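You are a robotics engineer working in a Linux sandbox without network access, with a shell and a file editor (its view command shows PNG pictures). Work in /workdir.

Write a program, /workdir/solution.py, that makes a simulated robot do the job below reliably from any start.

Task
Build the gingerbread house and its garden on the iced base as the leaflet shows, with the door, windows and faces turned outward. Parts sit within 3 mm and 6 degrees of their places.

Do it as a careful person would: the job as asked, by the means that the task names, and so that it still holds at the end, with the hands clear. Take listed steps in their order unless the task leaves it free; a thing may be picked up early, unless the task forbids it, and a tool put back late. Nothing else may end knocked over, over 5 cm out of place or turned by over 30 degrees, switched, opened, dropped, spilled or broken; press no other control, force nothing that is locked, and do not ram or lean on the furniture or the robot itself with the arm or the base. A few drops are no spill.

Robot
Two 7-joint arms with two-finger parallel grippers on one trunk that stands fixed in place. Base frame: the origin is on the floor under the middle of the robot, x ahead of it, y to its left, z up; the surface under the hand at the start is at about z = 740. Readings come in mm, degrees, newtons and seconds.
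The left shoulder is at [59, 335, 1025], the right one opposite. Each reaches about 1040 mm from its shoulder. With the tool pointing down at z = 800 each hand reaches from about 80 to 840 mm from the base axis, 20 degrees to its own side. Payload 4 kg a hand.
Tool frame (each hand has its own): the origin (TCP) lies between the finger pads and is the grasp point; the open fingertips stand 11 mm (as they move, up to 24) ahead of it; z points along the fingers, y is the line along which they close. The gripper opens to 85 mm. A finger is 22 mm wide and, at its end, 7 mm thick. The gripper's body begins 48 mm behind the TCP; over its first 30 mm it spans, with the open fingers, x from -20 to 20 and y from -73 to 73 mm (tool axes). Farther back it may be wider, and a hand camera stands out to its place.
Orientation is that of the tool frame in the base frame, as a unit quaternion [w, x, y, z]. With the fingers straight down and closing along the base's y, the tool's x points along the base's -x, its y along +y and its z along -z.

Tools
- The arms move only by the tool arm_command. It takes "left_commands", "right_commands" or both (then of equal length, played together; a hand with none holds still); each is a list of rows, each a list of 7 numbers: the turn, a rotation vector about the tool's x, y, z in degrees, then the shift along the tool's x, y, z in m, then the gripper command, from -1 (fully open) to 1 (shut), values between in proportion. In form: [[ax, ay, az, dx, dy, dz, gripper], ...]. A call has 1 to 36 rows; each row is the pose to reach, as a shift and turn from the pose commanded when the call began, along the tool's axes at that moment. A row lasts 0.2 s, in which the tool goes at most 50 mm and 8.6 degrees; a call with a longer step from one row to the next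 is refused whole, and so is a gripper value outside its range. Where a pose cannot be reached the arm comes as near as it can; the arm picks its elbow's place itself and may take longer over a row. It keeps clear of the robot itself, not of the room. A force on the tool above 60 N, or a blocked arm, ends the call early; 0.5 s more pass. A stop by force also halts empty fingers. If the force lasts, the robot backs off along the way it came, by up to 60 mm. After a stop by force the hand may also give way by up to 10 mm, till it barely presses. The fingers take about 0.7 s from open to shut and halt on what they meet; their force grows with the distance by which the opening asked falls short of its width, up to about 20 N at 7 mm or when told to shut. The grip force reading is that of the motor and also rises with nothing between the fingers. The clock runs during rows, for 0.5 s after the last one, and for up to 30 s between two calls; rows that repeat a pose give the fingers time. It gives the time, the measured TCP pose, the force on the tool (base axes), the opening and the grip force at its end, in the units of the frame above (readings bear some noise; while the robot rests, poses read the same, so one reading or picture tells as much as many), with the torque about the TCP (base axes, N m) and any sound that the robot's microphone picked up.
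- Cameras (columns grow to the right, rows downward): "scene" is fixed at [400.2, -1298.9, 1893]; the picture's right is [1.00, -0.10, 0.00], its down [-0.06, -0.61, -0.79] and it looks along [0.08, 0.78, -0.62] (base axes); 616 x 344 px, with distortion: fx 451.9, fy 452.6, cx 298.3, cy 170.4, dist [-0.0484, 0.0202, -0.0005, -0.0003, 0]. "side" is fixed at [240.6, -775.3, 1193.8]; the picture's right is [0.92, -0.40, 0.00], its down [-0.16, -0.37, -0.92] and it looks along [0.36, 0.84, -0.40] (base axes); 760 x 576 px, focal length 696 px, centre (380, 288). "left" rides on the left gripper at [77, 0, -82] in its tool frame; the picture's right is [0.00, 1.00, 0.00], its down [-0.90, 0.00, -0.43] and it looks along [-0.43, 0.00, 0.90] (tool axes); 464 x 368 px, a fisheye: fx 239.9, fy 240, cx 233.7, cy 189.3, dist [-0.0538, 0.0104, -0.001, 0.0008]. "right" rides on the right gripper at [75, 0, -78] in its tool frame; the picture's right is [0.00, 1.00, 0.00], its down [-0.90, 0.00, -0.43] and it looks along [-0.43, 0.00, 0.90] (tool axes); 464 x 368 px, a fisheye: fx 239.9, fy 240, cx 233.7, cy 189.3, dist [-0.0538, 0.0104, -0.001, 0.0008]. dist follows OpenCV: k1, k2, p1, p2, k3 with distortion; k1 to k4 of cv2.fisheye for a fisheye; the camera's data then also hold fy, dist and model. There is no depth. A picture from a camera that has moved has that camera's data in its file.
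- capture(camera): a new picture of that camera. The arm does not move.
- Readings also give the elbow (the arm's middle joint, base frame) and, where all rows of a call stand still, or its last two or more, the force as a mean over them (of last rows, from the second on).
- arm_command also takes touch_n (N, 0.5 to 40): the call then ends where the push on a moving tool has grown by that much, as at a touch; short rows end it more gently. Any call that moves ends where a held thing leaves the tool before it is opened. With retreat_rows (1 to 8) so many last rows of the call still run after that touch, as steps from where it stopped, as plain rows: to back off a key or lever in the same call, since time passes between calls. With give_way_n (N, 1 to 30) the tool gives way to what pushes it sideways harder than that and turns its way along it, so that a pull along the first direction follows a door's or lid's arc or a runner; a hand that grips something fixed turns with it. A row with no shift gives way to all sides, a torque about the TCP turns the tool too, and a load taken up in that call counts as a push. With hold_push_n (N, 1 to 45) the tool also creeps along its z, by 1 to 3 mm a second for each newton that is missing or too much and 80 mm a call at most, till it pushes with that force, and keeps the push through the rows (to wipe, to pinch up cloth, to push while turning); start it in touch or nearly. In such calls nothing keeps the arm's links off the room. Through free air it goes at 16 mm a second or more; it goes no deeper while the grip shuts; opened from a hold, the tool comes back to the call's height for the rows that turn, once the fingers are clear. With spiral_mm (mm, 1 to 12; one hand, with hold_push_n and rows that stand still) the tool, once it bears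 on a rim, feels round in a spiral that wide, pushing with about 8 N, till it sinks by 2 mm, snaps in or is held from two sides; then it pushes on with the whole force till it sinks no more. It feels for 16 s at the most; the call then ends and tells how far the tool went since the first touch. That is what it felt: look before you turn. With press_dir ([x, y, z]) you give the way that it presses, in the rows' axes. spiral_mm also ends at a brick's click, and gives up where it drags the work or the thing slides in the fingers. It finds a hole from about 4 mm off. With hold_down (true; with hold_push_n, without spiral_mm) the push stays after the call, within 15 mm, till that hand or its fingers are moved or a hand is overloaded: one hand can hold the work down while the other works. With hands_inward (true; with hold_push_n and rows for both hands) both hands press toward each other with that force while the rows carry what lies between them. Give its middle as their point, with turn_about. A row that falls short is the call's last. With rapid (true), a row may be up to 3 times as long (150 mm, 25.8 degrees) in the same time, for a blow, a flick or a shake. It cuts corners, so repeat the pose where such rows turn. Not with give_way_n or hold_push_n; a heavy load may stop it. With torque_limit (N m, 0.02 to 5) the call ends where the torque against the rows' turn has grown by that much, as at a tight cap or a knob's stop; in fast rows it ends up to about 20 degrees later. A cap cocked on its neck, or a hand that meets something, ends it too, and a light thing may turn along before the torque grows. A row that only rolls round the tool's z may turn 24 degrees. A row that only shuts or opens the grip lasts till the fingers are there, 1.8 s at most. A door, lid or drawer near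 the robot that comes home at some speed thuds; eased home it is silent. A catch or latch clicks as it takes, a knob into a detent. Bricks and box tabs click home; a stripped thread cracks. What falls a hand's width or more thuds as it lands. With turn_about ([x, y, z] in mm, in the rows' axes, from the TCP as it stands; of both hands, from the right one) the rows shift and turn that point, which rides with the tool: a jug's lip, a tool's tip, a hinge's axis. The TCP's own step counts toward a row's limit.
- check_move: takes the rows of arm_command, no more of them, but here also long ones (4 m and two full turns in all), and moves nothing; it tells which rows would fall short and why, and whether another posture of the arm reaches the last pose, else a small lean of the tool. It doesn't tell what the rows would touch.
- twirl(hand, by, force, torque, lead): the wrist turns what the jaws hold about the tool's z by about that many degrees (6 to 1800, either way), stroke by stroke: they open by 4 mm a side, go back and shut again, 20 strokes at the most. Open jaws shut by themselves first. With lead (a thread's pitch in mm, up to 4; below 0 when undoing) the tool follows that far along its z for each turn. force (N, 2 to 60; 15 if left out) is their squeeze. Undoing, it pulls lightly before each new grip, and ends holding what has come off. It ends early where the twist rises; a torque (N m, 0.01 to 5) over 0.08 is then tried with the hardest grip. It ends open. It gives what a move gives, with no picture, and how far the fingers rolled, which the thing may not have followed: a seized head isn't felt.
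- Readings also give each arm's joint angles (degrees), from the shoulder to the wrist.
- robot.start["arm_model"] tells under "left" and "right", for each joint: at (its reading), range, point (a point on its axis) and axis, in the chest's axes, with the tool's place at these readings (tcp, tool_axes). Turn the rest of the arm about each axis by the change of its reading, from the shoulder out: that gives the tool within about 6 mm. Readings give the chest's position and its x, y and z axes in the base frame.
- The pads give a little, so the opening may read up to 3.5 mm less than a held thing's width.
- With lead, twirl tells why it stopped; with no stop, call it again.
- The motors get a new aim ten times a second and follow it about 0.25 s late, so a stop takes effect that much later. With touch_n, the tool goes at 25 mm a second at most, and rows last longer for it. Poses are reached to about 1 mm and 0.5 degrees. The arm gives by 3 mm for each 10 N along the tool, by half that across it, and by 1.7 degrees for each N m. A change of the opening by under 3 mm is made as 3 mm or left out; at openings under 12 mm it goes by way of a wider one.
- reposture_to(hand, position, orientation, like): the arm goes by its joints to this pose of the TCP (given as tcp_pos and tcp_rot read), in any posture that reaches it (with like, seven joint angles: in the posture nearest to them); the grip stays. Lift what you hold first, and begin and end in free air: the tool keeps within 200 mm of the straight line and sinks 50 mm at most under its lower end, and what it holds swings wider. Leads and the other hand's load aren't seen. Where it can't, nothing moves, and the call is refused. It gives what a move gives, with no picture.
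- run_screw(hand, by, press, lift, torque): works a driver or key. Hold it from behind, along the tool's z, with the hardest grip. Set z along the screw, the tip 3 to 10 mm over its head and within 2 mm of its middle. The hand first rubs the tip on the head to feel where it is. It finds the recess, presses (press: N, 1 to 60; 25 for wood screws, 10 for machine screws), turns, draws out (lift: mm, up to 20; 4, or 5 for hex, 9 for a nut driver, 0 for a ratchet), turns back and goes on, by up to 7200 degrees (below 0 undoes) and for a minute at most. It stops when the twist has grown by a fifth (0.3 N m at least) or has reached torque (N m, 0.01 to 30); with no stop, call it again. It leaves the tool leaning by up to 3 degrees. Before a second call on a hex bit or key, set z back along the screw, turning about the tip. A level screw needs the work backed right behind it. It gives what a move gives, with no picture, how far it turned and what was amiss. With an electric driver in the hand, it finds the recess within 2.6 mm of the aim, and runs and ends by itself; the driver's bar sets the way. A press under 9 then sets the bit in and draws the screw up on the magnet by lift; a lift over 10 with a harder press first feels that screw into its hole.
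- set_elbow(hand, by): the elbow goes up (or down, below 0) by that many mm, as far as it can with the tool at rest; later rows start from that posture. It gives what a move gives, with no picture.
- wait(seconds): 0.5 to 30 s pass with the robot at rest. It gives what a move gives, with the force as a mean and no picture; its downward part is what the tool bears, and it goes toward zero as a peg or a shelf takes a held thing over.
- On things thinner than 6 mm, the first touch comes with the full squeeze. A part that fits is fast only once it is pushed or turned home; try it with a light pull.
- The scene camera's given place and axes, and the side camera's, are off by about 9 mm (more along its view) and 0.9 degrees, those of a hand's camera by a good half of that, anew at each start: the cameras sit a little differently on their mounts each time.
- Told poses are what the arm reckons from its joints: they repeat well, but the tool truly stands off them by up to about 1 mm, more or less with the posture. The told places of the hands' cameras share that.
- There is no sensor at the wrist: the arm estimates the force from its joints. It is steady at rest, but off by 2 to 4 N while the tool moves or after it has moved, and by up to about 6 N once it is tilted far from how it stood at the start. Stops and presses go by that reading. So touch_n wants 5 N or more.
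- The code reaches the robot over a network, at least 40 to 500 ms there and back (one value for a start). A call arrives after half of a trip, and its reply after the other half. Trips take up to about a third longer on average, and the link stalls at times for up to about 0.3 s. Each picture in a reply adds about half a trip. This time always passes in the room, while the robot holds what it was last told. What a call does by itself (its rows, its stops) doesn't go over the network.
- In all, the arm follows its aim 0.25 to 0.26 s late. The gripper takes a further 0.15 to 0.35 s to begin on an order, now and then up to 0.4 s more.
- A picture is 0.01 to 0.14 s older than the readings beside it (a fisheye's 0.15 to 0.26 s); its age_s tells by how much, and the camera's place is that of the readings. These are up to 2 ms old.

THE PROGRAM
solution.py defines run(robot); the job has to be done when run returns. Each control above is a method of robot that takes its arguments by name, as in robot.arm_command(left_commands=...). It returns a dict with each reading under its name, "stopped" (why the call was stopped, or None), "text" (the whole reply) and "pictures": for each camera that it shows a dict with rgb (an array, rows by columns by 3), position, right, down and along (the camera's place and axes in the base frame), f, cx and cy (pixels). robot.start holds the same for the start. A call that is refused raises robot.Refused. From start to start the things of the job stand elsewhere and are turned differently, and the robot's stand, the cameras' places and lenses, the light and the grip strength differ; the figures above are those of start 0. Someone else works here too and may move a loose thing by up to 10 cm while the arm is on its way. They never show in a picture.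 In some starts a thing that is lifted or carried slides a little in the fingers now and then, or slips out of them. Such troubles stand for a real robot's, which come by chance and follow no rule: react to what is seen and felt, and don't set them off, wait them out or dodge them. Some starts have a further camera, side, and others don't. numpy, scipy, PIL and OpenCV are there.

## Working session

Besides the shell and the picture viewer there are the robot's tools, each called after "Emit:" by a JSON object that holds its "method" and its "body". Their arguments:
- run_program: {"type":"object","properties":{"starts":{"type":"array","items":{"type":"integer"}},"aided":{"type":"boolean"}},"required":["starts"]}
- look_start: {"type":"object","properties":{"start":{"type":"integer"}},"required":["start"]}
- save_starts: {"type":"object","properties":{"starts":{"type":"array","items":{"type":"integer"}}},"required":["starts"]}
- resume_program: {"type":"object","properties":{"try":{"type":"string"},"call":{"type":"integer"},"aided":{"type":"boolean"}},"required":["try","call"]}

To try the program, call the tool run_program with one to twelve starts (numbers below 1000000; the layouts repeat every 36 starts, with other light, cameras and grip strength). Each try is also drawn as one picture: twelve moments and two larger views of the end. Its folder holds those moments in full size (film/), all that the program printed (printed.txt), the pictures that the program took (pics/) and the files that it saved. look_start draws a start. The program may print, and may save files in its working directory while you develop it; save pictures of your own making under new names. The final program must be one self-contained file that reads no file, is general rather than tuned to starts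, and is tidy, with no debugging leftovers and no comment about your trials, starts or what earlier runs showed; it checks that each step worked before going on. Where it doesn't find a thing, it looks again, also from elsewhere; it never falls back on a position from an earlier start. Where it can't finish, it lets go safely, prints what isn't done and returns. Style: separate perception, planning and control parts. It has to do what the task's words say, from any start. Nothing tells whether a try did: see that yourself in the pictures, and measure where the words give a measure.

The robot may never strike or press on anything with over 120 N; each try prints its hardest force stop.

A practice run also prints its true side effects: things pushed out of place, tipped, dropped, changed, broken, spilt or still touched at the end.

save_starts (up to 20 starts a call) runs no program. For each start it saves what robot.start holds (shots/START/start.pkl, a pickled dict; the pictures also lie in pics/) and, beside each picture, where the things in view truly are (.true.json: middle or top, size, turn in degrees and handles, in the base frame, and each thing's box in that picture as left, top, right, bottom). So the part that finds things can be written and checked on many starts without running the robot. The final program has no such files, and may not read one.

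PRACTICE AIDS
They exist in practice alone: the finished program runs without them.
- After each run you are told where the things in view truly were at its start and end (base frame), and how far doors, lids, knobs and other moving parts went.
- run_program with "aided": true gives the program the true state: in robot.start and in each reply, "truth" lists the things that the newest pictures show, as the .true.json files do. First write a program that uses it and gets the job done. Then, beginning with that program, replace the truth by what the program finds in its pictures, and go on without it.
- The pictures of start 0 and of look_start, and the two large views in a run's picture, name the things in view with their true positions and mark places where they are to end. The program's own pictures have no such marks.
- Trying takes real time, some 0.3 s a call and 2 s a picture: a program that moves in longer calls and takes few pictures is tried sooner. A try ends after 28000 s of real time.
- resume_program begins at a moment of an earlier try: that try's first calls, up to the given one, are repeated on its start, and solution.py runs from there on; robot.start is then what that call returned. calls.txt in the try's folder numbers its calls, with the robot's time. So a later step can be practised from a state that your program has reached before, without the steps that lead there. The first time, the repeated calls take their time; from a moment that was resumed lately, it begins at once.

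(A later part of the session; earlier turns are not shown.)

```bash
cd /workdir && cat src/5_control.py; cat dev/hook.py dev/m_all.py dev/res.sh dev/sm.sh dev/lg.sh
```

```text
# =====================================================================================
# Control
# =====================================================================================

TOUCH = 7.0     # N


class Setback(Trouble):
    """A step did not work, but may at another try."""


class Dropped(Setback):
    """A part has left the fingers."""


class Arm:
    """One arm with its gripper and camera. Poses are true ones, that is, corrected by the calibration."""

    def __init__(self, robot, side, readings):
        self.robot, self.side, self.readings = robot, side, readings
        self.sign = 1 if side == "left" else -1
        chest = make_pose(np.transpose(readings["chest axes"]), readings["chest position"])
        self.calibration = Calibration(readings["arm_model"][side], chest)
        self.aim, self.asked, self.load, self.other = self.told, 85.0, None, None

    def read(self, name):
        return self.readings["%s_%s" % (self.side, name)]

    @property
    def told(self):
        return make_pose(Rotation.from_quat(np.roll(self.read("tcp_rot"), -1)).as_matrix(), self.read("tcp_pos"))

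    @property
    def pose(self):
        return self.calibration.bend(self.calibration.joint_axes(self.read("joint angles"))) @ self.told

    @property
    def opening(self):
        return self.read("gripper_width")

    @property
    def hand(self):
        return Thing("hand", hand_model(round(self.opening)), self.pose)

    @property
    def twist(self):
        angle = twist(self.side, self.told)
        return angle + 360 * round((self.sign * self.read("joint angles")[6] - angle) / 360)

    def send(self, steps, **options):
        """One call with these steps from the pose last commanded. Gives why it was stopped, if it was."""
        rows = [[*map(float, step[3:]), *map(float, step[:3] / 1000), 1 - 2 * self.asked / 85] for step in steps]
        try:
            self.readings.update(self.robot.arm_command(**{self.side + "_commands": rows}, **options))
        except self.robot.Refused as refusal:
            raise Setback("a move was refused: %s" % refusal) from None
        stopped = self.readings["stopped"]
        self.aim = self.told if stopped else self.aim @ from_step(steps[-1])
        if self.load and (self.read("finger_force") < 0.4 or "left the tool" in (stopped or "")):
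            raise Dropped("the %s slipped out of the hand" % self.unload(None).name)
        return stopped

    def unload(self, support):
        part, self.load = self.load, None
        part.put(part.pose, support)
        return part

    def follow(self, poses, stride=42.0, **options):
        """Moves through poses, by at most 'stride' in a row. Gives why it was stopped, if it was."""
        back = self.told @ inverse(self.pose)
        path = even_steps([self.aim] + [back @ pose for pose in poses], stride, 7.8)
        path.append(path[-1])
        while path:
            steps = (to_step(inverse(self.aim) @ pose) for pose in path[:36])
            steps = list(itertools.takewhile(lambda step: norm(step[3:]) < 165, steps))
            path = path[len(steps):]
            if self.send(steps, **options):
                return self.readings["stopped"]
        # The commanded pose is not told; it is tracked, and drawn toward the measured one.
        miss = to_step(inverse(self.aim) @ self.told)
        self.aim = self.aim @ from_step(miss * (1.0 if norm(miss) > 4 else 0.3))
        return None

    def shift(self, shifts, stride, **options):
        """Moves by shifts from where the tool is. It is not turned, so it keeps its direction exactly."""
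        start = make_pose((self.pose @ inverse(self.told) @ self.aim)[:3, :3], self.pose[:3, 3])
        return self.follow([shifted(start, shift) for shift in shifts], stride, **options)

    def travel(self, pose, scene, opening=None):
        """Goes to a pose on a way that clears the things of the scene."""
        self.asked = self.asked if opening is None else opening
        for _ in range(2):
            cloud = np.r_[scene.cloud(without=[self.load]), apply(self.other.pose, self.other.hand.model.cloud)]
            way = route(self.side, self.pose, self.twist, pose, (self.opening, self.asked), self.load, cloud)
            stopped = self.follow(way, 28.0 if self.load else 42.0)
            if stopped:
                raise Setback("the %s arm was stopped: %s" % (self.side, stopped))
            if max(gap(self.pose, pose)) < 3:
                return
        raise Setback("the %s arm falls short" % self.side)

    def press(self, force):
        """Creeps along the fingers until they bear with a force, and keeps it until the next move."""
        self.send([np.zeros(6)] * 12, hold_push_n=force, hold_down=True)
        self.aim = self.told

    def grip(self, opening):
        self.asked = opening
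        self.send([np.zeros(6)] * 2)

    def grasp(self, hold):
        """Closes the fingers gently; where they stop short, again from wide open. Tells whether they hold something."""
        for attempt in range(5):
            self.grip(hold.squeezed - 0.07 * attempt)
            if self.read("finger_force") > 1.7 and self.opening > hold.width - 4:
                return True
            self.grip(hold.wide)
        return False

    def look(self):
        picture = self.robot.capture(camera=self.side)["pictures"][self.side]
        fingers = solids_of([self.hand])[:len(finger_boxes(0))]
        return View(picture, self.calibration, self.read("joint angles"), fingers + solids_of([self.other.hand]))


import pickle, sys, traceback, time, os
np.set_printoptions(precision=2, suppress=True, linewidth=200)
_log = open('log.txt', 'a')
def log(*a): _log.write(' '.join(map(str, a)) + '\n'); _log.flush()
class _Robot:
    def __init__(s, r, n=0): s.r = r; s.start = r.start; s.Refused = r.Refused; s.n = n; s.truth = {}; s.npic = 0; s.t = r.start.get('time_s', 0)
    def __getattr__(s, name):
        f = getattr(s.r, name)
        def call(**kw):
            s.n += 1
            rep = f(**kw)
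            s.t = rep.get('time_s', s.t)
            if name == 'capture': s.pic = rep['pictures'][kw['camera']]; s.truth = rep.get('truth', [])
            txt = rep.get('text', '')
            snd = [l for l in txt.split('\n') if 'sound' in l.lower() or 'crash' in l or 'thud' in l]
            if rep.get('stopped') or snd: log('   !! call', s.n, name, rep.get('stopped'), snd)
            if rep.get('stopped'): log('      text:', txt[:700].replace('\n', ' | '))
            return rep
        return call
G = {}
def _state(b):
    return dict(things={t.name: (t.local.copy(), getattr(t.parent, 'name', None) or getattr(t.parent, 'side', None)) for t in b.scene},
                arms={s: (a.calibration.values.copy(), a.calibration.table_colour, a.aim, a.asked, a.load and a.load.name) for s, a in b.arms.items()},
                filled=dict(b.filled), readings={k: v for k, v in b.arms['left'].readings.items() if k not in ('pictures', 'truth')}, n=G['r'].n)
def _restore(b, st):
    for n, (l, p) in st['things'].items():
        b.scene[n].local = l; b.scene[n].parent = b.arms.get(p) or b.scene.things.get(p)
    for s, (v, c, aim, asked, load) in st['arms'].items():
        a = b.arms[s]; a.calibration.values = v; a.calibration.table_colour = c; a.aim = aim; a.asked = asked; a.load = b.scene.things.get(load)
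    b.filled = dict(st['filled'])
def _wrap(cls, name, before=None, after=None):
    f = getattr(cls, name) if isinstance(cls, type) else cls[name]
    def g(*a, **k):
        if before: before(*a, **k)
        r = f(*a, **k)
        if after: after(r, *a, **k)
        return r
    if isinstance(cls, type): setattr(cls, name, g)
    else: cls[name] = g
def _after_look(v, arm):
    r = G['r']; r.npic += 1; v.tag = 'v%03d' % r.n
    pickle.dump((r.pic, arm.side, _state(G['b']), r.truth), open(v.tag + '.pkl', 'wb'))
    log('  look', v.tag, arm.side, 't', r.t)
_wrap(Arm, 'look', after=_after_look)
def _after_fit(f, scene, views, thing, sigma, radii, about=None, start=None, members=None):
    if sys._getframe(2).f_code.co_name in ('measure', 'sight', 'confirm') or (members and sigma is STEADY):
        log('    fit', thing.name, len(views), f.step, '%d/%d' % (f.hits, f.count))
_wrap(Scene, 'fit', after=_after_fit)
def _after_follow(r, arm, poses, stride=42.0, **o):
    e = to_step(inverse(poses[-1]) @ arm.pose)
    log('  move', G['r'].n, arm.side, poses[-1][:3, 3], 'err', e, 'F', arm.read('ft_force'), 'w', arm.opening, arm.read('finger_force'), 'j', np.round(arm.read('joint angles')).astype(int), 'tw %.0f' % arm.twist, 't', G['r'].t, r or '')
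_wrap(Arm, 'follow', after=_after_follow)
_wrap(Arm, 'grip', after=lambda r, arm, w: log('  grip', G['r'].n, arm.side, w, arm.opening, arm.read('finger_force')))
_wrap(globals(), 'calibrate', after=lambda r, views, scene, level: log('  cal', level, np.array(r), scene['base'].pose[:3, 3], round(heading(scene['base'].pose), 2), round(slant(scene['base'].pose), 2), *['\n     %s' % a.calibration.values for a in G['b'].arms.values()]))
_wrap(globals(), 'locate', after=lambda r, scene, views, t: log('  locate', t.name, r, t.pose[:3, 3], round(heading(t.pose), 1)))
_wrap(globals(), 'find_stick', after=lambda r, scene, views: log('  stick', None if r is None else (r[:3, 3], round(heading(r), 1), round(slant(r), 1))))
def _true(part, pose=None):
    tr = G['r'].truth; pose = part.pose if pose is None else pose
    if not tr: return ''
    B = [t for t in tr if 'iced' in t['name']]
    if B: G['bo'] = (np.array(B[0]['centre']) - apply(G['b'].base.pose, BASE.middle)) * (1, 1, 0)
    c = apply(pose, part.model.middle); t = min(tr, key=lambda t: norm(np.array(t['centre']) - c))
    return 'true %s %s dyaw %.1f tilt %s' % (t['name'][-8:], pose[:3, :3].T @ (np.array(t['centre']) - c - G.get('bo', 0)), (t['yaw'] - heading(pose) + 45) % 90 - 45, t['tilt'])
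_wrap(globals(), 'measure', after=lambda r, scene, view, part, sigma, about=None: log('    measured', r, part.name, _true(part)))
_wrap(globals(), 'measure_edge_on', before=lambda scene, view, part, *a: G.update(p0=part.pose), after=lambda r, scene, view, part, *a: log('    slid', to_step(inverse(G['p0']) @ part.pose)[:3], _true(part)))
_wrap(globals(), "measure_stem", before=lambda scene, view, part: G.update(p0=part.pose), after=lambda r, scene, view, part: log("    stem", to_step(inverse(G["p0"]) @ part.pose), _true(part)))
def _before_pick(b, p):
    pickle.dump(_state(b), open('s%03d.pkl' % G['r'].n, 'wb'))
    log('PICK', p.part.name, p.side, 'call', G['r'].n, 'cost %.1f' % p.cost, 'lean', p.lean, 'hold', to_step(p.hold.tool @ FINGERS_DOWN), 'cpu %.0f' % time.process_time())
_wrap(Builder, 'pick', before=_before_pick)
def _after_check(r, b, plan):
    part = plan.pick.part; goal = b.base.pose @ plan.goal
    log('  DONE', plan.place.name, 'est err', to_step(inverse(goal) @ part.pose), _true(part, goal))
_wrap(Builder, 'put', before=lambda b, plan, parent: (log('PUT', plan.place.name, 'call', G['r'].n)))
_wrap(Builder, 'check', after=_after_check)
def _mark(what):
    def f(b, *a):
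        pickle.dump(_state(b), open('s%03d.pkl' % G['r'].n, 'wb')); log(what, 'call', G['r'].n, *[(x.side, x.shift.round()) for x in a if isinstance(x, Push)])
    return f
_wrap(Builder, 'slide_base', before=_mark('PUSH'))
_wrap(Builder, 'draw_out', before=_mark('DRAW'))
_wrap(globals(), 'find_stick_end', after=lambda r, scene, views: log('  stick end', None if r is None else (r[:3, 3], round(heading(r), 1))))
_print = print
def print(*a): _print(*a); log('SAY', *a)
def begin(robot, state=None):
    st = pickle.load(open(state, 'rb')) if state else None
    G['r'] = r = _Robot(robot, st['n'] if st else 0)
    if st: r.start = {**st['readings'], **robot.start}
    G['b'] = b = Builder(r)
    if st: _restore(b, st)
    return b
def run(robot):
    t0 = time.time()
    try: main(robot)
    except Exception: log(traceback.format_exc()); _print(traceback.format_exc()[-150:])
    log('END sim', G['r'].t, 'pics', G['r'].npic, 'cpu %.0f' % time.process_time())
    pickle.dump(_state(G['b']), open('end.pkl', 'wb'))
def old_slots(b):
    b.base.local = b.base.local @ frame(1.4)
    for t in b.scene:
        if t.parent is b.base: t.local = frame(-1.4) @ t.local
    b.filled = {k: (n, frame(-1.4) @ g) for k, (n, g) in b.filled.items()}
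    for rack, contents in RACK_CONTENTS.items():
        for n, m, p in contents:
            if m is CANE and b.scene[n].parent is b.scene[rack]: b.scene[n].local = p
def main(robot):
    begin(robot).build()
#!/bin/bash
# res.sh RUN CALL [python body]: builds a solution that resumes from a pickled state
d=$(ls -d /workdir/runs/$1* | head -1); f=$(printf "$d/s%03d.pkl" $2); ls $f || exit 1
cat > /workdir/dev/m_res.py <<E
def main(robot):
    b = begin(robot, '$f')
    ${3:-b.survey = lambda: None; b.build()}
E
cd /workdir && python dev/build.py dev/hook.py dev/m_res.py && python -c "import solution"
#!/bin/bash
# summary of runs: sm.sh RUN [pattern]
for d in runs/$1*; do echo "== $d"; grep -E "${2:-DONE|SAY|END|Trouble|Setback|Error|!!}" $d/log.txt | sed -e 's/  */ /g' -e 's/\[ /[/g' -e 's/; the commanded.*//' -e 's/the force on the tool changed by as much as was asked/touch/' | cut -c1-${W:-140}; done
#!/bin/bash
# condensed log: lg.sh run [from-pattern] [lines]
sed -n "/${2:-PICK}/,\$p" runs/$1*/log.txt | grep -v -E "text:|!! call|${X:-zzz}" | sed -e 's/ j \[.*\] tw/ tw/' -e 's/  */ /g' -e 's/\[ /[/g' -e 's/ t [0-9.]*//' -e 's/stopped in row \([0-9]*\).*/STOP\1/' -e 's/-0\. /0 /g' -e 's/0\. /0 /g' | cut -c1-${W:-150} | head -${3:-60}
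```

```bash
cd /workdir && sed -n 1,300p src/3_perception.py
```

```text
# =====================================================================================
# Perception
# =====================================================================================

WORK_AREA = ((200.0, 960.0), (-660.0, 660.0))

# How far a thing may be from where it is thought to be, along and about its axes
FLAT = (6, 6, 0.02, 0.01, 0.01, 1.5)
STEADY = (0.12, 0.12, 0.01, 0.01, 0.01, 0.03)
IN_SLOT = (0.7, 0.7, 0.2, 4, 0.2, 0.6)
IN_HOLE = (0.5, 0.5, 0.2, 2.5, 2.5, 4)
IN_HAND = (4, 1.5, 4, 0.5, 4, 0.5)
SIDEWAYS = (0.01, 2, 0.01, 0.4, 0.01, 0.3)
UPWARD = (0.3, 0.3, 8, 0.1, 0.1, 0.1)
LET_GO = (2, 2, 2, 3, 2, 2)

# A picture tells little about how far off a round rod is
ROD_IN_HAND = {CANE: (4, 1, 0.3, 0.01, 0.01, 0.5), STICK: (0.5, 1, 0.3, 0.01, 1, 0.5)}
ROD_LET_GO = {CANE: IN_HOLE, STICK: (0.5, 2, 0.5, 0.01, 1, 2)}

# How a cookie may slide between the fingers: when it is carried, and when it misses its slot
SLIPS = list(itertools.product(np.arange(-8, 8.1, 0.5), [0], (-8, -4, 0)))
RISES = [(0, 0, z) for z in range(13)]

# How things look from above: size, colours, colours beside them, headings to try, further turns that look alike
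FOOTPRINTS = {BASE: (BASE_SIZE, WHITE, GREY | TAN, range(0, 180, 5), (0, 180)),
              RACK: (RACK_SIZE, TAN, PALE, range(0, 180, 5), (0, 90, 180, 270)),
              ROOF: (ROOF_SIZE, BROWN | RED, GREY, range(0, 180, 5), (0, 180)),
              LEAFLET: (LEAFLET_FOOT, WHITE, GREY, range(-120, -55, 5), (0,))}


def in_work_area(point):
    return all(low < value < high for value, (low, high) in zip(point, WORK_AREA))


def classify(rgb, table_colour):
    """The colour class of every pixel, judged against the colour of the table."""
    level = np.log((rgb + 3) / (table_colour + 3))
    warm, yellow, light = level[..., 0] - level[..., 1], level[..., 1] - level[..., 2], level[..., 1]
    rules = [((warm < -0.18) & (yellow > 0.1), GREEN),
             ((warm > 0.13) & (yellow < 0.4 * warm) & (level[..., 0] > -1.0), RED),
             ((warm > 0.37) | ((warm > 0.27) & (light < -0.9)), BROWN),
             (light < -0.85, DARK),
             ((warm > 0.13) & (yellow > 0.2), TAN),
             (light > 0.22, WHITE)]
    return np.select(*zip(*rules), GREY).astype(np.uint8)


class Calibration:
    """How one arm's joints and its camera stand off from what the robot tells."""

    SIGMA = np.r_[5.0, 5.0, 9.0, [0.6] * 3, [0.1] * 7]

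    def __init__(self, arm_model, chest):
        self.model, self.chest = arm_model, chest
        self.values = np.zeros(13)
        self.table_colour = None

    def joint_axes(self, angles):
        """A point on each joint's axis and its direction, in the base frame."""
        pose, points, axes = self.chest, [], []
        for point, axis, at, angle in zip(self.model["point"], self.model["axis"], self.model["at"], angles):
            points.append(apply(pose, point))
            axes.append(pose[:3, :3] @ unit(axis))
            pose = turned(pose, axes[-1] * (angle - at), points[-1])
        return np.array(points), np.array(axes)

    def bend(self, joints):
        """The motion that takes a told pose of the hand to the true one."""
        points, axes = joints
        turns = self.values[6:, None] * axes
        return from_step(np.r_[np.cross(points, np.radians(turns)).sum(0), turns.sum(0)])


class View:
    """One picture of a hand's camera, with the solids of the hands that may stand in it."""

    def __init__(self, picture, calibration, angles, hands):
        self.calibration, self.joints = calibration, calibration.joint_axes(angles)
        axes = Rotation.from_matrix(np.array([picture[k] for k in ("right", "down", "along")]).T)
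        self.told = make_pose(axes.as_matrix(), picture["position"])
        self.focal = np.array([picture["f"], picture.get("fy", picture["f"])])
        self.centre = np.array([picture["cx"], picture["cy"]])
        self.distortion = np.array(picture["dist"][:4], float)
        self.rgb, self.hands = np.asarray(picture["rgb"], np.float32), hands
        self.update()
        if calibration.table_colour is None:
            calibration.table_colour = self.table_colour()
        self.labels = classify(cv2.GaussianBlur(self.rgb, (3, 3), 0.6), calibration.table_colour)

    def update(self, correction=np.eye(4)):
        """Takes up the arm's newest calibration."""
        self.pose = correction @ self.calibration.bend(self.joints) @ self.told @ from_step(self.calibration.values[:6])
        self.eye = self.pose[:3, 3]

    def project(self, points):
        local = (points - self.eye) @ self.pose[:3, :3]
        radius = np.hypot(local[..., 0], local[..., 1]) + 1e-9
        angle = np.arctan2(radius, local[..., 2])
        bent = angle * np.polyval(np.r_[self.distortion[::-1], 1], angle ** 2)
        return local[..., :2] * (bent / radius)[..., None] * self.focal + self.centre

    def rays(self, pixels):
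        flat = (pixels - self.centre) / self.focal
        bent = angle = norm(flat, axis=-1, keepdims=True) + 1e-9
        for _ in range(6):
            angle = bent / np.polyval(np.r_[self.distortion[::-1], 1], angle ** 2)
        return np.concatenate([flat / bent * np.sin(angle), np.cos(angle)], -1) @ self.pose[:3, :3].T

    def at_height(self, pixels, z):
        rays = self.rays(pixels)
        return self.eye + rays * ((z - self.eye[2]) / rays[..., 2])[..., None]

    def shows(self, pixels, margin=5):
        size = np.array(self.rgb.shape[1::-1])
        inside = (pixels > margin).all(-1) & (pixels < size - 1 - margin).all(-1)
        return inside & (norm(pixels - self.centre, axis=-1) < self.focal[0] * 0.98 - margin)

    def sample(self, image, pixels, mode=cv2.INTER_NEAREST):
        pixels = np.clip(pixels, -1e3, 1e4).astype(np.float32)
        return cv2.remap(image, pixels[..., 0], pixels[..., 1], mode)

    def labels_at(self, points):
        """The colour class in which a grid of points appears; 0 outside the picture."""
        pixels = self.project(points)
        return self.sample(self.labels, pixels) * self.shows(pixels)

    def table_colour(self):
        pixels = self.project(plan_grid(((280, 700), (-450, 450)), 8, TABLE_Z))
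        colours = self.sample(self.rgb, pixels)[self.shows(pixels)]
        colours = colours[(np.ptp(colours, axis=1) < 0.2 * colours.max(1)) & (colours.min(1) > 70)]
        return np.median(colours[colours[:, 1] <= np.percentile(colours[:, 1], 70)], axis=0)

    def first_hits(self, things, rays):
        return first_hits(solids_of(things) + self.hands, self.eye, rays)

    def visible(self, features, things):
        """Those of the features that this picture should show clearly."""
        point, tangent, _, first, second = features.vectors.transpose(1, 0, 2)
        sight = unit(self.eye - point)
        facing = np.where(features.codes[:, 0] == OUTLINE, dot(first, sight) * dot(second, sight) < 0, dot(first, sight) > 0.3)
        keep = facing & (np.abs(dot(tangent, sight)) < 0.97) & self.shows(self.project(point))
        features, sight = features[keep], sight[keep]
        point, tangent, outward, first, _ = features.vectors.transpose(1, 0, 2)
        outline = features.codes[:, 0] == OUTLINE
        across = unit(np.cross(tangent, sight))
        across *= np.sign(dot(across, outward))[:, None]
        features.vectors[outline, 2] = across[outline]
        pixel_size = norm(self.eye - point, axis=1, keepdims=True) / self.focal[0]
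        probes = point + np.where(outline[:, None], 2.5 * pixel_size * across, 0.5 * first)
        entry, behind = self.first_hits(things, probes - self.eye)
        return features[(entry > 0.998) & ~(outline & (np.where(behind, behind, GREY) & ~features.codes[:, 2] > 0))]

    def match(self, features, radius):
        """Looks across each feature for its change of colour.

        Gives which were found, how many pixels off, and how that offset grows with a shift and a
        turn (about the origin of the base frame) of the feature.
        """
        point, tangent, outward = features.vectors.transpose(1, 0, 2)[:3]
        pixel = self.project(point)
        slopes = np.stack([self.project(point + 0.1 * axis) - pixel for axis in np.eye(3)], -1) / 0.1
        normal = unit(np.einsum("nij,nj->ni", slopes, tangent))[:, ::-1] * [1, -1]
        normal *= np.sign(dot(normal, np.einsum("nij,nj->ni", slopes, outward)))[:, None]
        gradient = np.einsum("ni,nij->nj", normal, slopes)
        offsets = np.arange(-radius - 5, radius + 5.1, 0.5)
        line = pixel[:, None] + normal[:, None] * offsets[:, None]
        colours, labels = self.sample(self.rgb, line, cv2.INTER_LINEAR), self.sample(self.labels, line)
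        near = np.exp(-(offsets[10:-10] / radius) ** 2)
        found, offset = find_edges(colours, labels, features.codes, near)
        lines = features.codes[:, 0] == LINE
        found[lines], offset[lines] = find_lines(colours[lines], labels[lines], features.codes[lines], near)
        return found, offset / 2 + offsets[0], np.c_[gradient, np.radians(np.cross(point, gradient))]


def window(profiles, shift):
    """The searched part of profiles that have ten spare samples at each end, moved by some samples."""
    return profiles[:, 10 + shift:profiles.shape[1] - 10 + shift]


def around(profiles, best, reach):
    return profiles[np.arange(len(best))[:, None], best[:, None] + np.arange(-reach, reach + 1)]


def find_edges(colours, labels, codes, weight):
    """In each profile, the step from the inside colours to the outside colours, to a fraction of a sample."""
    inside, outside = labels & codes[:, 1:2] > 0, labels & codes[:, 2:3] > 0
    fits = (sum(window(inside, -k) * 1 for k in range(2, 7)) >= 2) & (sum(window(outside, k) * 1 for k in range(2, 7)) >= 3)
    strength = fits * norm(window(colours, 2) - window(colours, -2), axis=2) * weight
    best = strength.argmax(1) + 10
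    part = around(colours, best, 5)
    start, step = part[:, :2].mean(1), part[:, -2:].mean(1) - part[:, :2].mean(1)
    share = np.clip(dot(part - start[:, None], step[:, None]) / (dot(step, step)[:, None] + 1), 0, 1)
    return (strength.max(1) > 4) & (norm(step, axis=1) > 15), best + 5.5 - share.sum(1)


def find_lines(colours, labels, codes, weight):
    """In each profile, the middle of a light line on the outside colours."""
    blue, outside = colours[..., 2], labels & codes[:, 2:3] > 0
    fits = np.all([sum(window(outside, s * k) * 1 for k in range(5, 11)) >= 2 for s in (-1, 1)], axis=0)
    strength = fits * (window(blue, 0) - np.maximum(window(blue, -8), window(blue, 8))) * weight
    best = strength.argmax(1) + 10
    part = around(blue, best, 8)
    part = np.maximum(part - (part.max(1) + part.min(1))[:, None] / 2, 0) + 1e-6
    return strength.max(1) > 10, best + part @ np.arange(-8, 9) / part.sum(1)


def plan_grid(area, spacing, z):
    x, y = np.meshgrid(*(np.arange(a, b, spacing) for a, b in area), indexing="ij")
    return np.stack([x, y, np.full(x.shape, z)], -1).astype(float)


def twist_map(pose):
    """Turns a step in the axes of a pose into a shift and a turn about the base frame's origin."""
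    rotation, result = pose[:3, :3], np.zeros((6, 6))
    result[:3, :3] = result[3:, 3:] = rotation
    result[:3, 3:] = np.radians(np.cross(pose[:3, 3], rotation.T).T)
    return result


def solve_robustly(rows, offsets, sigma, so_far, scale):
    """The step that best explains the offsets, outliers aside, for unknowns with a known spread."""
    rows, known = rows * sigma, so_far / np.maximum(sigma, 1e-9)
    step, weight = np.zeros(len(sigma)), np.ones(len(offsets))
    for width in (4 * scale, 2 * scale, scale, scale):
        weight = 1.5 / (1 + ((offsets - rows @ step) / width) ** 2)
        step = np.linalg.solve((rows.T * weight) @ rows + np.eye(len(sigma)), (rows.T * weight) @ offsets - known)
    return step * sigma


class Fit:
    """The motion that brings a model onto a picture, and the share of its features that then agree."""

    def __init__(self, change=np.eye(4), step=np.zeros(6), hits=0, count=0):
        self.change, self.step, self.hits, self.count = change, step, hits, count
        self.score = hits / max(count, 20)


class Scene:
    """What is known of the things on the table."""

    def __init__(self):
        self.things = {}

    def __getitem__(self, name):
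        return self.things[name]

    def __iter__(self):
        return iter(self.things.values())

    def add(self, thing):
        self.things[thing.name] = thing
        return thing

    def copy(self):
        scene = Scene()
        for thing in self:
            scene.add(Thing(thing.name, thing.model, thing.pose)).put(thing.pose, scene.things.get(getattr(thing.parent, "name", None)))
        return scene

    def family(self, thing):
        return [thing] + [other for other in self if other.parent is thing]

    def cloud(self, without=()):
        return np.vstack([np.zeros((0, 3))] + [apply(t.pose, t.model.cloud) for t in self if t not in without])

    def fit(self, views, thing, sigma, radii, about=None, start=np.eye(4), members=None):
        """Fits a thing with all that stands on it, without changing it.

        sigma is the expected error along and about the axes of the pose 'about'; radii are the
        search widths in pixels; start is a motion to try first.
        """
        local, sigma = thing.local, np.array(sigma, float)
        about = start @ (thing.pose if about is None else about)
        members = members or self.family(thing)
        things = list(dict.fromkeys(list(self) + members))
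        total, change, seen = np.zeros(6), start, None
        for k, radius in enumerate(list(radii) + [2]):
            if seen is None or k == len(radii) - 1:
                thing.correct(change)
                features = sum((t.model.features.moved(t.pose) for t in members), Features())
                seen = [(view, view.visible(features, things).moved(inverse(change))) for view in views]
                seen = [(view, chosen) for view, chosen in seen if len(chosen)]
                thing.local = local
                if not seen:
                    return Fit()
            found, offsets, rows = map(np.concatenate, zip(*(v.match(f.moved(change), radius) for v, f in seen)))
            if k == len(radii):
                return Fit(change, total, int((found & (np.abs(offsets) < 1.2)).sum()), len(found))
            total += solve_robustly(rows[found] @ twist_map(about), offsets[found], sigma, total, max(0.6, radius / 5))
            change = about @ from_step(total) @ inverse(about) @ start


def calibrate(views, scene, level):
    """Finds the errors of the arms and their cameras, and the base's pose, from pictures of its slots."""
    base = scene["base"]
    owners = list(dict.fromkeys(view.calibration for view in views))
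    sigma = np.concatenate([[20.0, 20.0, 0.02, 0.01, 0.01, 5.0] if level else [20.0] * 3 + [5.0] * 3]
                           + [Calibration.SIGMA] * len(owners))
    origin = frame(*base.pose[:2, 3], TABLE_Z + BASE_SIZE[2], rz=heading(base.pose)) if level else base.pose
```

```bash
cd /workdir && sed -n 300,520p src/3_perception.py
```

```text
    origin = frame(*base.pose[:2, 3], TABLE_Z + BASE_SIZE[2], rz=heading(base.pose)) if level else base.pose
    total = np.zeros(6)
    # Each picture is matched on its own first, so that large errors cannot mislead the common fit.
    guides = [scene.fit([view], base, (8, 8, 8, 1, 1, 2), (12, 6, 3)).change @ base.pose for view in views]
    for radius in (3, 3, 2, 2):
        base.put(origin @ from_step(total), None)
        all_rows, all_offsets, counts = [], [], []
        for view, guide in zip(views, guides or [base.pose] * len(views)):
            seen = view.visible(SLOTS.features.moved(guide), list(scene)[1:])
            found, offsets, rows = view.match(seen, radius) if len(seen) else (np.zeros(0, bool), np.zeros(0), np.zeros((0, 6)))
            rows, offsets = rows[found], offsets[found]
            offsets = offsets + rows @ to_step(guide @ inverse(base.pose))
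            points, axes = view.joints
            column = 6 + 13 * owners.index(view.calibration)
            full = np.zeros((len(rows), len(sigma)))
            full[:, :6] = rows @ twist_map(origin)
            full[:, column:column + 6] = -rows @ twist_map(view.pose)
            full[:, column + 6:column + 13] = -rows @ np.c_[np.radians(np.cross(points, axes)), axes].T
            all_rows.append(full), all_offsets.append(offsets), counts.append(len(seen))
        so_far = np.concatenate([total] + [owner.values for owner in owners])
        step = solve_robustly(np.vstack(all_rows), np.concatenate(all_offsets), sigma, so_far, 5.0 if guides else 0.6)
        total, guides = total + step[:6], None
        for k, owner in enumerate(owners):
            owner.values = owner.values + step[6 + 13 * k:19 + 13 * k]
        for view in views:
            view.update()
    base.put(origin @ from_step(total), None)
    return [float((np.abs(offsets) < 0.8).sum()) / max(count, 20) for offsets, count in zip(all_offsets, counts)]


def find_rectangles(view, size, wanted, unwanted, angles):
    """Poses of the likeliest level rectangles of a colour."""
    spacing = 4.0
    grid = plan_grid(WORK_AREA, spacing, TABLE_Z + size[2])
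    labels = view.labels_at(grid)
    evidence = (labels & wanted > 0).astype(np.float32) - (labels & unwanted > 0)
    half = int(math.hypot(*size[:2]) / 2 / spacing) + 6
    x, y = np.mgrid[-half:half + 1, -half:half + 1] * spacing
    scores = []
    for angle in angles:
        c, s = direction(angle)[:2]
        beyond = np.maximum(np.abs(c * x + s * y) - size[0] / 2, np.abs(c * y - s * x) - size[1] / 2)
        inside, ring = beyond < 0, (beyond >= 0) & (beyond < 18)
        kernel = (inside / inside.sum() - 0.6 * ring / ring.sum()).astype(np.float32)
        scores.append(cv2.filter2D(evidence, -1, kernel, borderType=cv2.BORDER_CONSTANT))
    best, turn, poses = np.max(scores, axis=0), np.argmax(scores, axis=0), []
    while len(poses) < 8 and best.max() > 0.45:
        cell = np.unravel_index(best.argmax(), best.shape)
        poses.append(frame(*grid[cell], rz=angles[turn[cell]]))
        best[norm(grid - grid[cell], axis=2) < max(min(size[:2]) * 0.9, 80)] = 0
    return poses


def locate(scene, views, thing):
    """Searches the pictures for a thing on the table, and moves it there. Tells whether it was found."""
    *footprint, turns = FOOTPRINTS[thing.model]
    others = scene.cloud(without=scene.family(thing))
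    sigma = {BASE: (15, 15, 6, 3, 3, 5), LEAFLET: (15, 15, 0.1, 0.1, 0.1, 3)}.get(thing.model, (15, 15, 4, 0.7, 0.7, 5))
    fits = []
    for view in views:
        for pose in find_rectangles(view, *footprint):
            if (norm(others - pose[:3, 3], axis=1) > 30).all():
                starts = (on_table(thing.model, pose @ frame(rz=turn)) @ inverse(thing.pose) for turn in turns)
                fits += [scene.fit([view], thing, sigma, (10, 5, 3, 2), start=start) for start in starts]
    best = max(fits, key=lambda fit: fit.hits / (fit.count + 100), default=Fit())
    if best.hits >= 40 and best.score > 0.5:
        thing.correct(best.change)
        return True
    return False


def confirm(scene, views, thing):
    """Refits a thing that lies on the table. Tells whether it is about where it was thought to be."""
    members = [member for member in scene.family(thing) if member.model not in (CANE, STICK)]
    fit = scene.fit(views, thing, FLAT, (10, 5, 3, 2), None, on_table(thing.model, thing.pose) @ inverse(thing.pose), members)
    if fit.score > 0.5:
        thing.correct(fit.change)
    return fit.score > 0.5


def register(scene, view):
    """Lines a picture up with the base's slots, or follows a base that has slid a little. False if it is not there."""
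    base = scene["base"]
    tight, loose = (scene.fit([view], base, sigma, radii, members=[Thing("slots", SLOTS, np.eye(4), base)])
                    for sigma, radii in ((STEADY, (2, 2)), (FLAT, (12, 6, 3, 2))))
    if loose.score > 0.5 and loose.hits > 1.3 * tight.hits + 15:
        base.correct(loose.change)
        return True
    view.update(inverse(tight.change))
    return tight.count < 40 or tight.score > 0.3


def measure(scene, view, part, sigma, about=None):
    """Refits a part. Tells whether it was seen."""
    if part.model is STICK:
        part.put(align_stick(view, part.pose), part.parent)
    fit = scene.fit([view], part, sigma, (12, 6, 3, 2), about)
    if fit.score > 0.4:
        part.correct(fit.change)
    return fit.score > 0.4


def measure_edge_on(scene, view, part, tool, slides):
    """Finds how a cookie has slid in its plane between the fingers, from where its brown ends in the picture."""
    fan = view.eye + np.array([(-math.sin(angle), 0, math.cos(angle)) for angle in np.arange(-0.3, 1.3, 0.002)]) @ tool[:3, :3].T * 140
    flat = apply(inverse(part.pose), fan) * (1, 0, 1)
    rays = apply(part.pose, np.r_[flat - (0, 1, 0), flat + (0, 1, 0)]) - view.eye
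    labels, own = view.labels_at(view.eye + rays[None])[0], BROWN | GREEN
    behind, colours = first_hits(solids_of(thing for thing in scene if thing is not part), view.eye, rays)
    evidence = ((labels & own > 0) & (colours & own == 0)) * 1.0 - (labels & PALE > 0)

    def worth(slide):
        covered = first_hits(solids_of([part]), view.eye - part.pose[:3, :3] @ slide, rays)[0] < behind
        return evidence[covered].sum() - np.abs(slide) @ (1.5, 0, 1.5)

    part.put(part.pose @ frame(*max(slides, key=worth)), part.parent)


def measure_stem(scene, view, cane):
    """Finds how a held cane has turned about its hook, from its pink and from how it covers the dark holes in the base."""
    base = scene["base"].pose
    pixels = view.project(apply(cane.pose, (0, 0, -TAB_DEPTH))).round() + np.mgrid[-22:23, -22:23].reshape(2, -1).T
    ground = apply(inverse(base), view.at_height(pixels, base[2, 3]))
    over_hole = np.min([norm(ground - (x, CANE_Y, 0), axis=1) for x in CANE_X], axis=0) < 4.8
    red, green, _ = view.sample(view.rgb, pixels[None])[0].T
    dark, rays = view.sample(view.labels, pixels[None])[0] & (BROWN | DARK | TAN) > 0, view.rays(pixels)
    pink = (red - green) / (red + green + 1)
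    evidence = np.where(over_hole, 1 - 2.0 * dark, np.clip(8 * ~dark * (pink - np.median(pink[~dark])) - 0.15, -0.15, 0.3))

    def pose(turn):
        return cane.pose @ frame(*HOOK, *turn) @ inverse(frame(*HOOK))

    def worth(turn):
        return evidence[np.isfinite(CANE.solids[0].entry(pose(turn), view.eye, rays))].sum() - 0.5 * norm(turn)

    best = np.zeros(2)
    for step in (1.5, 0.3):
        best = max(best + step * np.mgrid[-5:6, -5:6].reshape(2, -1).T, key=worth)
    cane.put(pose(best), cane.parent)


def red_streaks(scene, view):
    """For each straight red streak that no known thing explains: its length and the pixels at its two ends."""
    red = cv2.morphologyEx(np.uint8(view.labels == RED), cv2.MORPH_CLOSE, np.ones((3, 3)))
    count, blobs = cv2.connectedComponents(red)
    things = [thing for thing in scene if thing.model not in (BASE, STICK)]
    for k in range(1, count):
        pixels = np.argwhere(blobs == k)[:, ::-1].astype(float)
        pixels = pixels[view.shows(pixels) & (view.rays(pixels)[:, 2] < -0.4)]
        if len(pixels) >= 20 and np.isfinite(view.first_hits(things, view.rays(pixels))[0]).mean() < 0.4:
            points = view.at_height(pixels, TABLE_Z + 10)
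            middle = points.mean(0)
            axes = np.linalg.svd(points - middle, full_matrices=False)[2]
            along, across = axes[:2] @ (points - middle).T
            if across.std() < min(8.0, np.ptp(along) / 5) and in_work_area(middle):
                yield np.ptp(along), view.project(middle + np.outer([along.min(), along.max()], axes[0]))


def resting_heights(base, ends):
    """The heights of a stick's ends as it lies on the table, on the base or against its edge."""
    shares = np.linspace(0, 1, 51)
    points = apply(inverse(base.pose), ends[0] + np.outer(shares, ends[1] - ends[0]))
    over = shares[(np.abs(points[:, :2]) < np.array(BASE_SIZE[:2]) / 2 - 3).all(1)]
    if len(over) < 3 or over.min() <= 0.5 <= over.max():
        rise = np.full(2, len(over) >= 3)
    else:
        rise = np.array([0, 1 / over.min()] if over.min() > 0.5 else [1 / (1 - over.max()), 0])
    return TABLE_Z + STICK_RADIUS + BASE_SIZE[2] * rise


def align_stick(view, pose):
    """The stick's pose, moved along itself to where its red ends sharply; its other end may fade to white."""
    shifts, half, eye = np.arange(-30, 30, 0.25), STICK_LENGTH / 2, apply(inverse(pose), view.eye)
    drop = np.zeros(len(shifts))
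    for end, step, across in itertools.product((-1, 1), (-3, -2, -1, 1, 2, 3), range(-6, 7, 2)):
        outline = half + STICK_RADIUS * abs(eye[0] - end * half) / norm(eye[1:])
        line = np.outer(shifts + end * (outline + step), (1, 0, 0)) + (0, across, 0)
        red, green, blue = view.sample(view.rgb, view.project(apply(pose, line))[None], cv2.INTER_LINEAR)[0].T
        drop -= np.sign(step) * np.maximum(red - green - 2 * np.abs(green - blue), 0)
    return pose @ frame(shifts[drop.argmax()])


def stick_axis(pose, share=1.0, count=15):
    return apply(pose, np.outer(np.linspace(-share, share, count), (STICK_LENGTH / 2, 0, 0)))


def lies_on_stick(base):
    return slant(base.pose) > 0.8


def find_stick_end(scene, views):
    """The pose of the stick under the base, with its x toward the end that shows; None if no end does."""
    base, found = scene["base"], []
    for view in views:
        for length, pixels in red_streaks(scene, view):
            ends = view.at_height(pixels, TABLE_Z + STICK_RADIUS)
            inner, outer = sorted(ends, key=lambda end: margin(BASE, base.pose, end[None]))
            pose = along_line(outer - unit(outer - inner) * STICK_LENGTH / 2, outer - inner)
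            if margin(BASE, base.pose, stick_axis(pose)) < 0 < margin(BASE, base.pose, outer[None]) and view.shows(view.project(outer), 15):
                found.append((norm(view.eye - outer) / length, pose))
    return min(found, key=lambda entry: entry[0], default=(0, None))[1]


def find_stick(scene, views):
    """The pose of the stick from the nearest picture that shows all of it lying, or None."""
    found, things = [], [thing for thing in scene if thing.model not in (BASE, STICK)]
    for view in views:
        for length, pixels in red_streaks(scene, view):
            if 0.62 < length / STICK_LENGTH < 1.25:
                ends = view.at_height(pixels, TABLE_Z + 13)
                for _ in range(3):
                    ends = view.at_height(view.project(ends), resting_heights(scene["base"], ends))
                    pose = align_stick(view, along_line(ends.mean(0), ends[1] - ends[0]))
                    ends = stick_axis(pose, count=2)
                whole, middle = stick_axis(pose, 1.06), stick_axis(pose, 0.85)
                hits = np.r_[view.first_hits([], whole - view.eye)[0], view.first_hits(things, middle - view.eye)[0]]
                if view.shows(view.project(whole)).all() and (hits > 1).all():
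                    found.append((norm(view.eye - pose[:3, 3]), pose))
    return min(found, key=lambda entry: entry[0], default=(0, None))[1]
```

```bash
cd /workdir && ls runs | tail -30 && ls dev && cat dev/t47.py && for r in 050_start61 050_start44; do X='move|grip|look' W=190 dev/lg.sh $r 'PICK .* cane' 70; done
```

```text
035_start57
035_start58
036_start57
037_start57
038_start57
039_start19
039_start22
039_start5
040_start5
041_start0
041_start12
041_start17
042_start12
043_start12
043_start20
043_start4
044_start0
044_start20
044_start4
045_start20
046_start20
047_start4
048_start4
049_start4
050_start42
050_start44
050_start47
050_start61
050_start62
050_start64
ba.py
ba2.py
body.txt
build.py
cal3.pkl
crop.py
e1.py
e2.py
e3.py
e4.py
e5.py
e6.py
e7.py
e8.py
ed.py
ed10.py
ed11.py
ed12.py
ed13.py
ed14.py
ed15.py
ed5.py
ed6.py
ed7.py
ed8.py
ed9.py
feas.py
hook.py
lay.py
leaf.py
lg.sh
lib0.py
m_all.py
m_cal.py
m_res.py
m_servo.py
m_x.py
mock.py
mock_extra.py
outl.py
plan.py
res.sh
rv.py
show.py
sm.sh
t1.py
t10.py
t11.py
t12.py
t13.py
t14.py
t15.py
t16.py
t17.py
t18.py
t19.py
t2.py
t3.py
t30.py
t31.py
t32.py
t33.py
t34.py
t35.py
t36.py
t37.py
t38.py
t4.py
t40.py
t41.py
t42.py
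t43.py
t44.py
t45.py
t46.py
t47.py
t48.py
t49.py
t5.py
t50.py
t51.py
t6.py
t7.py
t8.py
t9.py
tp.py
truth.py
vw.py
from dev.rv import *
import sys
def tru(b,tr,t):
    c=apply(t.pose,(11,0,26.5)); x=min(tr,key=lambda x:norm(np.array(x['centre'])-c))
    return t.pose[:3,:3].T@(np.array(x['centre'])-c),x['tilt'],round((x['yaw']-heading(t.pose)+90)%180-90,1)
ims=[]
for a in sys.argv[1:]:
    r,tag=a.split(':'); tag=int(tag)
    b,v,tr=load('runs/%s/v%03d.pkl'%(r,tag)); a=b.arms[v.side]; t=a.load
    register(b.scene,v)
    f=b.scene.fit([v],t,(4,1,.3,.01,.01,.5),(10,6,3,2),a.pose@frame(z=12)); t.correct(f.change); p0=t.pose; t0=time.time()
    measure_stem(b.scene,v,t)
    print(r,tag,f.step,f.hits,f.count,to_step(inverse(p0)@t.pose)[3:],'true',*(tru(b,tr,t) if tr else ()),round(slant(t.pose),1),time.time()-t0)
    S=8;H=30; im=up(v.rgb.astype(np.uint8),S); c=(v.project(apply(t.pose,(0,0,0)))*S).astype(int)
    g=np.stack(np.meshgrid(np.arange(c[0]-H*S,c[0]+H*S),np.arange(c[1]-H*S,c[1]+H*S)),-1)
    M=np.isfinite(CANE.solids[0].entry(t.pose,v.eye,v.rays((g.reshape(-1,2)+.5)/S-.5))).reshape(g.shape[:2])
    im=im[c[1]-H*S:c[1]+H*S,c[0]-H*S:c[0]+H*S].copy(); cs,_=cv2.findContours(np.uint8(M),cv2.RETR_LIST,cv2.CHAIN_APPROX_NONE); cv2.drawContours(im,cs,-1,(0,255,255),1)
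    for x in CANE_X:
        for p in v.project(apply(b.base.pose,[(*q,0) for q in circle(x,CANE_Y,5.55)])): cv2.circle(im,tuple(((p+.5)*S-c+H*S).astype(int)),2,(0,255,0),-1)
    ims.append(im)
sv('a',grid(ims,min(4,len(ims))))
PICK front cane right call 293 cost 0.1 lean 0 hold [10.2 0 68.6 0 0 -90 ] cpu 103
 fit garden rack 1 [-2.1 -0.08 0 0 0 -0.32] 98/111
 fit front cane 1 [-0.01 -0.01 -0.04 -0.1 0.77 0.6 ] 62/84
PUT left cane call 299
 fit base 1 [-0.01 0.02 0 0 0 -0.01] 53/66
 fit front cane 1 [0.2 -0.13 0.03 0 0 0.07] 40/67
 measured True front cane true ndy cane [0.75 -0.34 0.98] dyaw -0.9 tilt 1
 stem [0.79 -0.52 -0.15 -0.6 -0.9 0 ] true ndy cane [0.39 -0.1 0.96] dyaw -0.9 tilt 1
 fit front cane 1 [0.44 -0.03 0.31 0.01 0.05 0 ] 41/64
 measured True front cane true ndy cane [-0.1 0.33 0.95] dyaw -0.9 tilt 1
 fit base 1 [-0.04 0 0 0 0 -0.01] 63/86
 fit front cane 1 [0.15 0.08 -0.03 -0.68 4.94 -2.38] 73/95
 measured True front cane true ndy cane [-0.23 -0.08 0.79] dyaw 1.6 tilt 5
 DONE left cane est err [0.15 0.08 -0.03 -0.68 4.94 -2.38] true ndy cane [2.2 -0.14 -0.21] dyaw -0.8 tilt 5
PICK rear cane right call 308 cost 0.3 lean 0 hold [10.2 -2.41 67.02 9.42 9.42 -89.64] cpu 109
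 fit garden rack 1 [0.46 -0.01 0 0 0 -0.15] 90/97
 fit rear cane 1 [0.03 -0.1 -0.03 0.21 0.32 0.61] 61/85
PICK rear cane right call 316 cost 1.6 lean 0 hold [10.2 -6. 68.6 0 0 90 ] cpu 109
 fit garden rack 1 [0.69 -0.7 0 0 0 0.07] 76/78
 fit rear cane 1 [0.03 0.04 -0.05 -0.25 1.4 -0.83] 60/76
PUT right cane call 323
 fit base 1 [-0.06 -0.07 0 0 0 -0.01] 42/70
 fit rear cane 1 [0.1 -0.07 0.03 0 0 0.1 ] 31/73
 measured True rear cane true ndy cane [0.36 0.01 -0.11] dyaw -5.5 tilt 1
 stem [0 0.79 0.01 0.9 0 0 ] true ndy cane [0.36 -0.37 -0.11] dyaw -5.5 tilt 1
 fit rear cane 1 [-0.03 0.04 0.51 -0.01 0 -0.01] 40/67
 measured True rear cane true ndy cane [0.54 -1.1 0.15] dyaw -5.6 tilt 2
 fit base 1 [-0.05 -0.08 0 0 0 -0.01] 56/84
 fit rear cane 1 [-0.16 -0.08 -0.05 1.08 4.82 -3.81] 69/96
 measured True rear cane true ndy cane [0.14 0.36 0.82] dyaw -3.0 tilt 5
 DONE right cane est err [-0.16 -0.08 -0.05 1.08 4.82 -3.81] true ndy cane [2.2 -0.99 -0.2 ] dyaw -6.8 tilt 5
END sim 733.4 pics 88 cpu 113
PICK rear cane right call 312 cost 0.1 lean 0 hold [10.2 0 68.6 0 0 -90 ] cpu 82
 fit garden rack 1 [-0.17 1.33 0 0 0 -0.09] 66/108
 fit rear cane 1 [0.06 -0.03 -0.03 0.7 1.1 2. ] 62/80
PUT left cane call 318
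 fit base 1 [-0.04 0.18 0 0 0 -0.01] 55/64
 fit rear cane 1 [0.47 0.61 0.05 0 0 0.12] 39/72
 measured True rear cane true ndy cane [-0.84 -0.08 0.42] dyaw -1.6 tilt 1
 stem [-0.52 -0.26 0.11 -0.3 0.6 0 ] true ndy cane [-0.6 0.04 0.41] dyaw -1.6 tilt 1
 fit rear cane 1 [-0.05 -0.06 0.41 0.01 -0.01 0 ] 37/60
 measured True rear cane true ndy cane [-0.5 0.14 0.28] dyaw -1.6 tilt 0
 fit base 1 [-0.02 0.15 0 0 0 0 ] 66/85
 fit rear cane 1 [-0.05 0.06 -0.05 -0.34 5.09 -6.59] 78/96
 measured True rear cane true ndy cane [-0.25 0.46 0.85] dyaw 5.1 tilt 5
 DONE left cane est err [-0.05 0.06 -0.05 -0.34 5.09 -6.59] true ndy cane [2.05 -0.62 -0.2 ] dyaw -1.5 tilt 5
PICK front cane right call 327 cost 0.0 lean 0 hold [10.2 0 68.6 0 0 -90 ] cpu 86
 fit garden rack 1 [0.7 -0.85 0 0 0 -0.01] 92/110
 fit front cane 1 [0.07 0 -0.04 -0.19 1.17 1.76] 63/83
PICK front cane right call 335 cost 1.6 lean 0 hold [10.2 -6. 68.6 0 0 90 ] cpu 86
 fit garden rack 1 [-0.86 -0.44 0 0 0 0.46] 72/86
 fit front cane 1 [0.07 0.04 -0.03 0.5 0.84 -1.03] 62/84
PUT right cane call 342
 fit base 1 [-0.05 0.13 0 0 0 -0.01] 49/68
 fit front cane 1 [0.02 0.09 -0.06 0 0 0.09] 39/67
 measured True front cane true ndy cane [0.54 -0.69 0.11] dyaw -1.6 tilt 1
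 stem [0.79 1.05 -0.14 1.2 -0.9 0.01] true ndy cane [0.17 -1.18 0.12] dyaw -1.6 tilt 1
 fit front cane 1 [0.45 0.05 7.49 -0.01 0.06 0 ] 34/67
 measured True front cane true ndy cane [0.83 -1.34 -0.36] dyaw -2.7 tilt 4
 fit base 1 [-0.03 0.1 0 0 0 -0.01] 50/68
 fit front cane 1 [-3.63 -0.45 -0.04 0 0 0 ] 29/80
 measured False front cane true ndy cane [0.54 -1.42 3.59] dyaw -2.7 tilt 4
 stem [0 -1.05 0.01 -1.2 0 0 ] true ndy cane [0.54 -1. 3.57] dyaw -2.7 tilt 4
 fit front cane 1 [0.17 -0.02 6.46 0 0.02 0 ] 34/79
 measured True front cane true ndy cane [0.53 -1.02 0.18] dyaw -3.6 tilt 5
 fit base 1 [0 0.04 0 0 0 0 ] 45/69
 fit front cane 1 [-3.28 -0.48 -0.04 0 0 0.01] 34/83
 measured True front cane true ndy cane [0.29 -4.15 2.57] dyaw -3.6 tilt 4
 stem [0.26 -3.14 0.05 -3.6 -0.3 -0.01] true ndy cane [0.18 -2.81 2.35] dyaw -3.6 tilt 4
 fit front cane 1 [-0.38 0 1.36 0 -0.04 0 ] 31/84
 measured False front cane true ndy cane [0.71 -3.75 3.99] dyaw -4.2 tilt 2
 fit base 1 [-0.06 0.11 0 0 0 -0.01] 51/67
 fit front cane 1 [-1.45 0.32 -0.05 0 0 -0.05] 37/84
 measured True front cane true ndy cane [0.67 -4.38 3.47] dyaw -4.7 tilt 2
 stem [0 -2.09 0.04 -2.4 0 0 ] true ndy cane [0.67 -3.53 3.3 ] dyaw -4.7 tilt 2
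 fit front cane 1 [0.02 -0.02 2.83 0 0.01 0 ] 36/83
 measured True front cane true ndy cane [1.13 -4.85 3.32] dyaw -4.9 tilt 1
 fit base 1 [-0.06 0.11 0 0 0 0 ] 49/66
 fit front cane 1 [-0.22 0.11 0.02 0 0 0 ] 36/83
 measured True front cane true ndy cane [1.17 -4.68 3.31] dyaw -4.9 tilt 1
 stem [0.26 -1.57 -0.03 -1.8 -0.3 0 ] true ndy cane [1.06 -4.04 3.17] dyaw -4.9 tilt 1
 fit front cane 1 [-0.14 -0.03 -1.01 0 -0.01 0 ] 30/84
 measured False front cane true ndy cane [0.72 -3.52 3.04] dyaw -5.3 tilt 1
 fit base 1 [-0.02 0.01 0 0 0 0 ] 56/84
 fit front cane 1 [0.01 -0.15 -0.07 3.17 5.08 -4.78] 66/95
 measured True front cane true ndy cane [0.48 -0.59 1.02] dyaw -2.9 tilt 5
 DONE right cane est err [0.01 -0.15 -0.07 3.17 5.08 -4.78] true ndy cane [2.71 -3.21 -0.2 ] dyaw -7.5 tilt 5
END sim 776.0 pics 102 cpu 94
```

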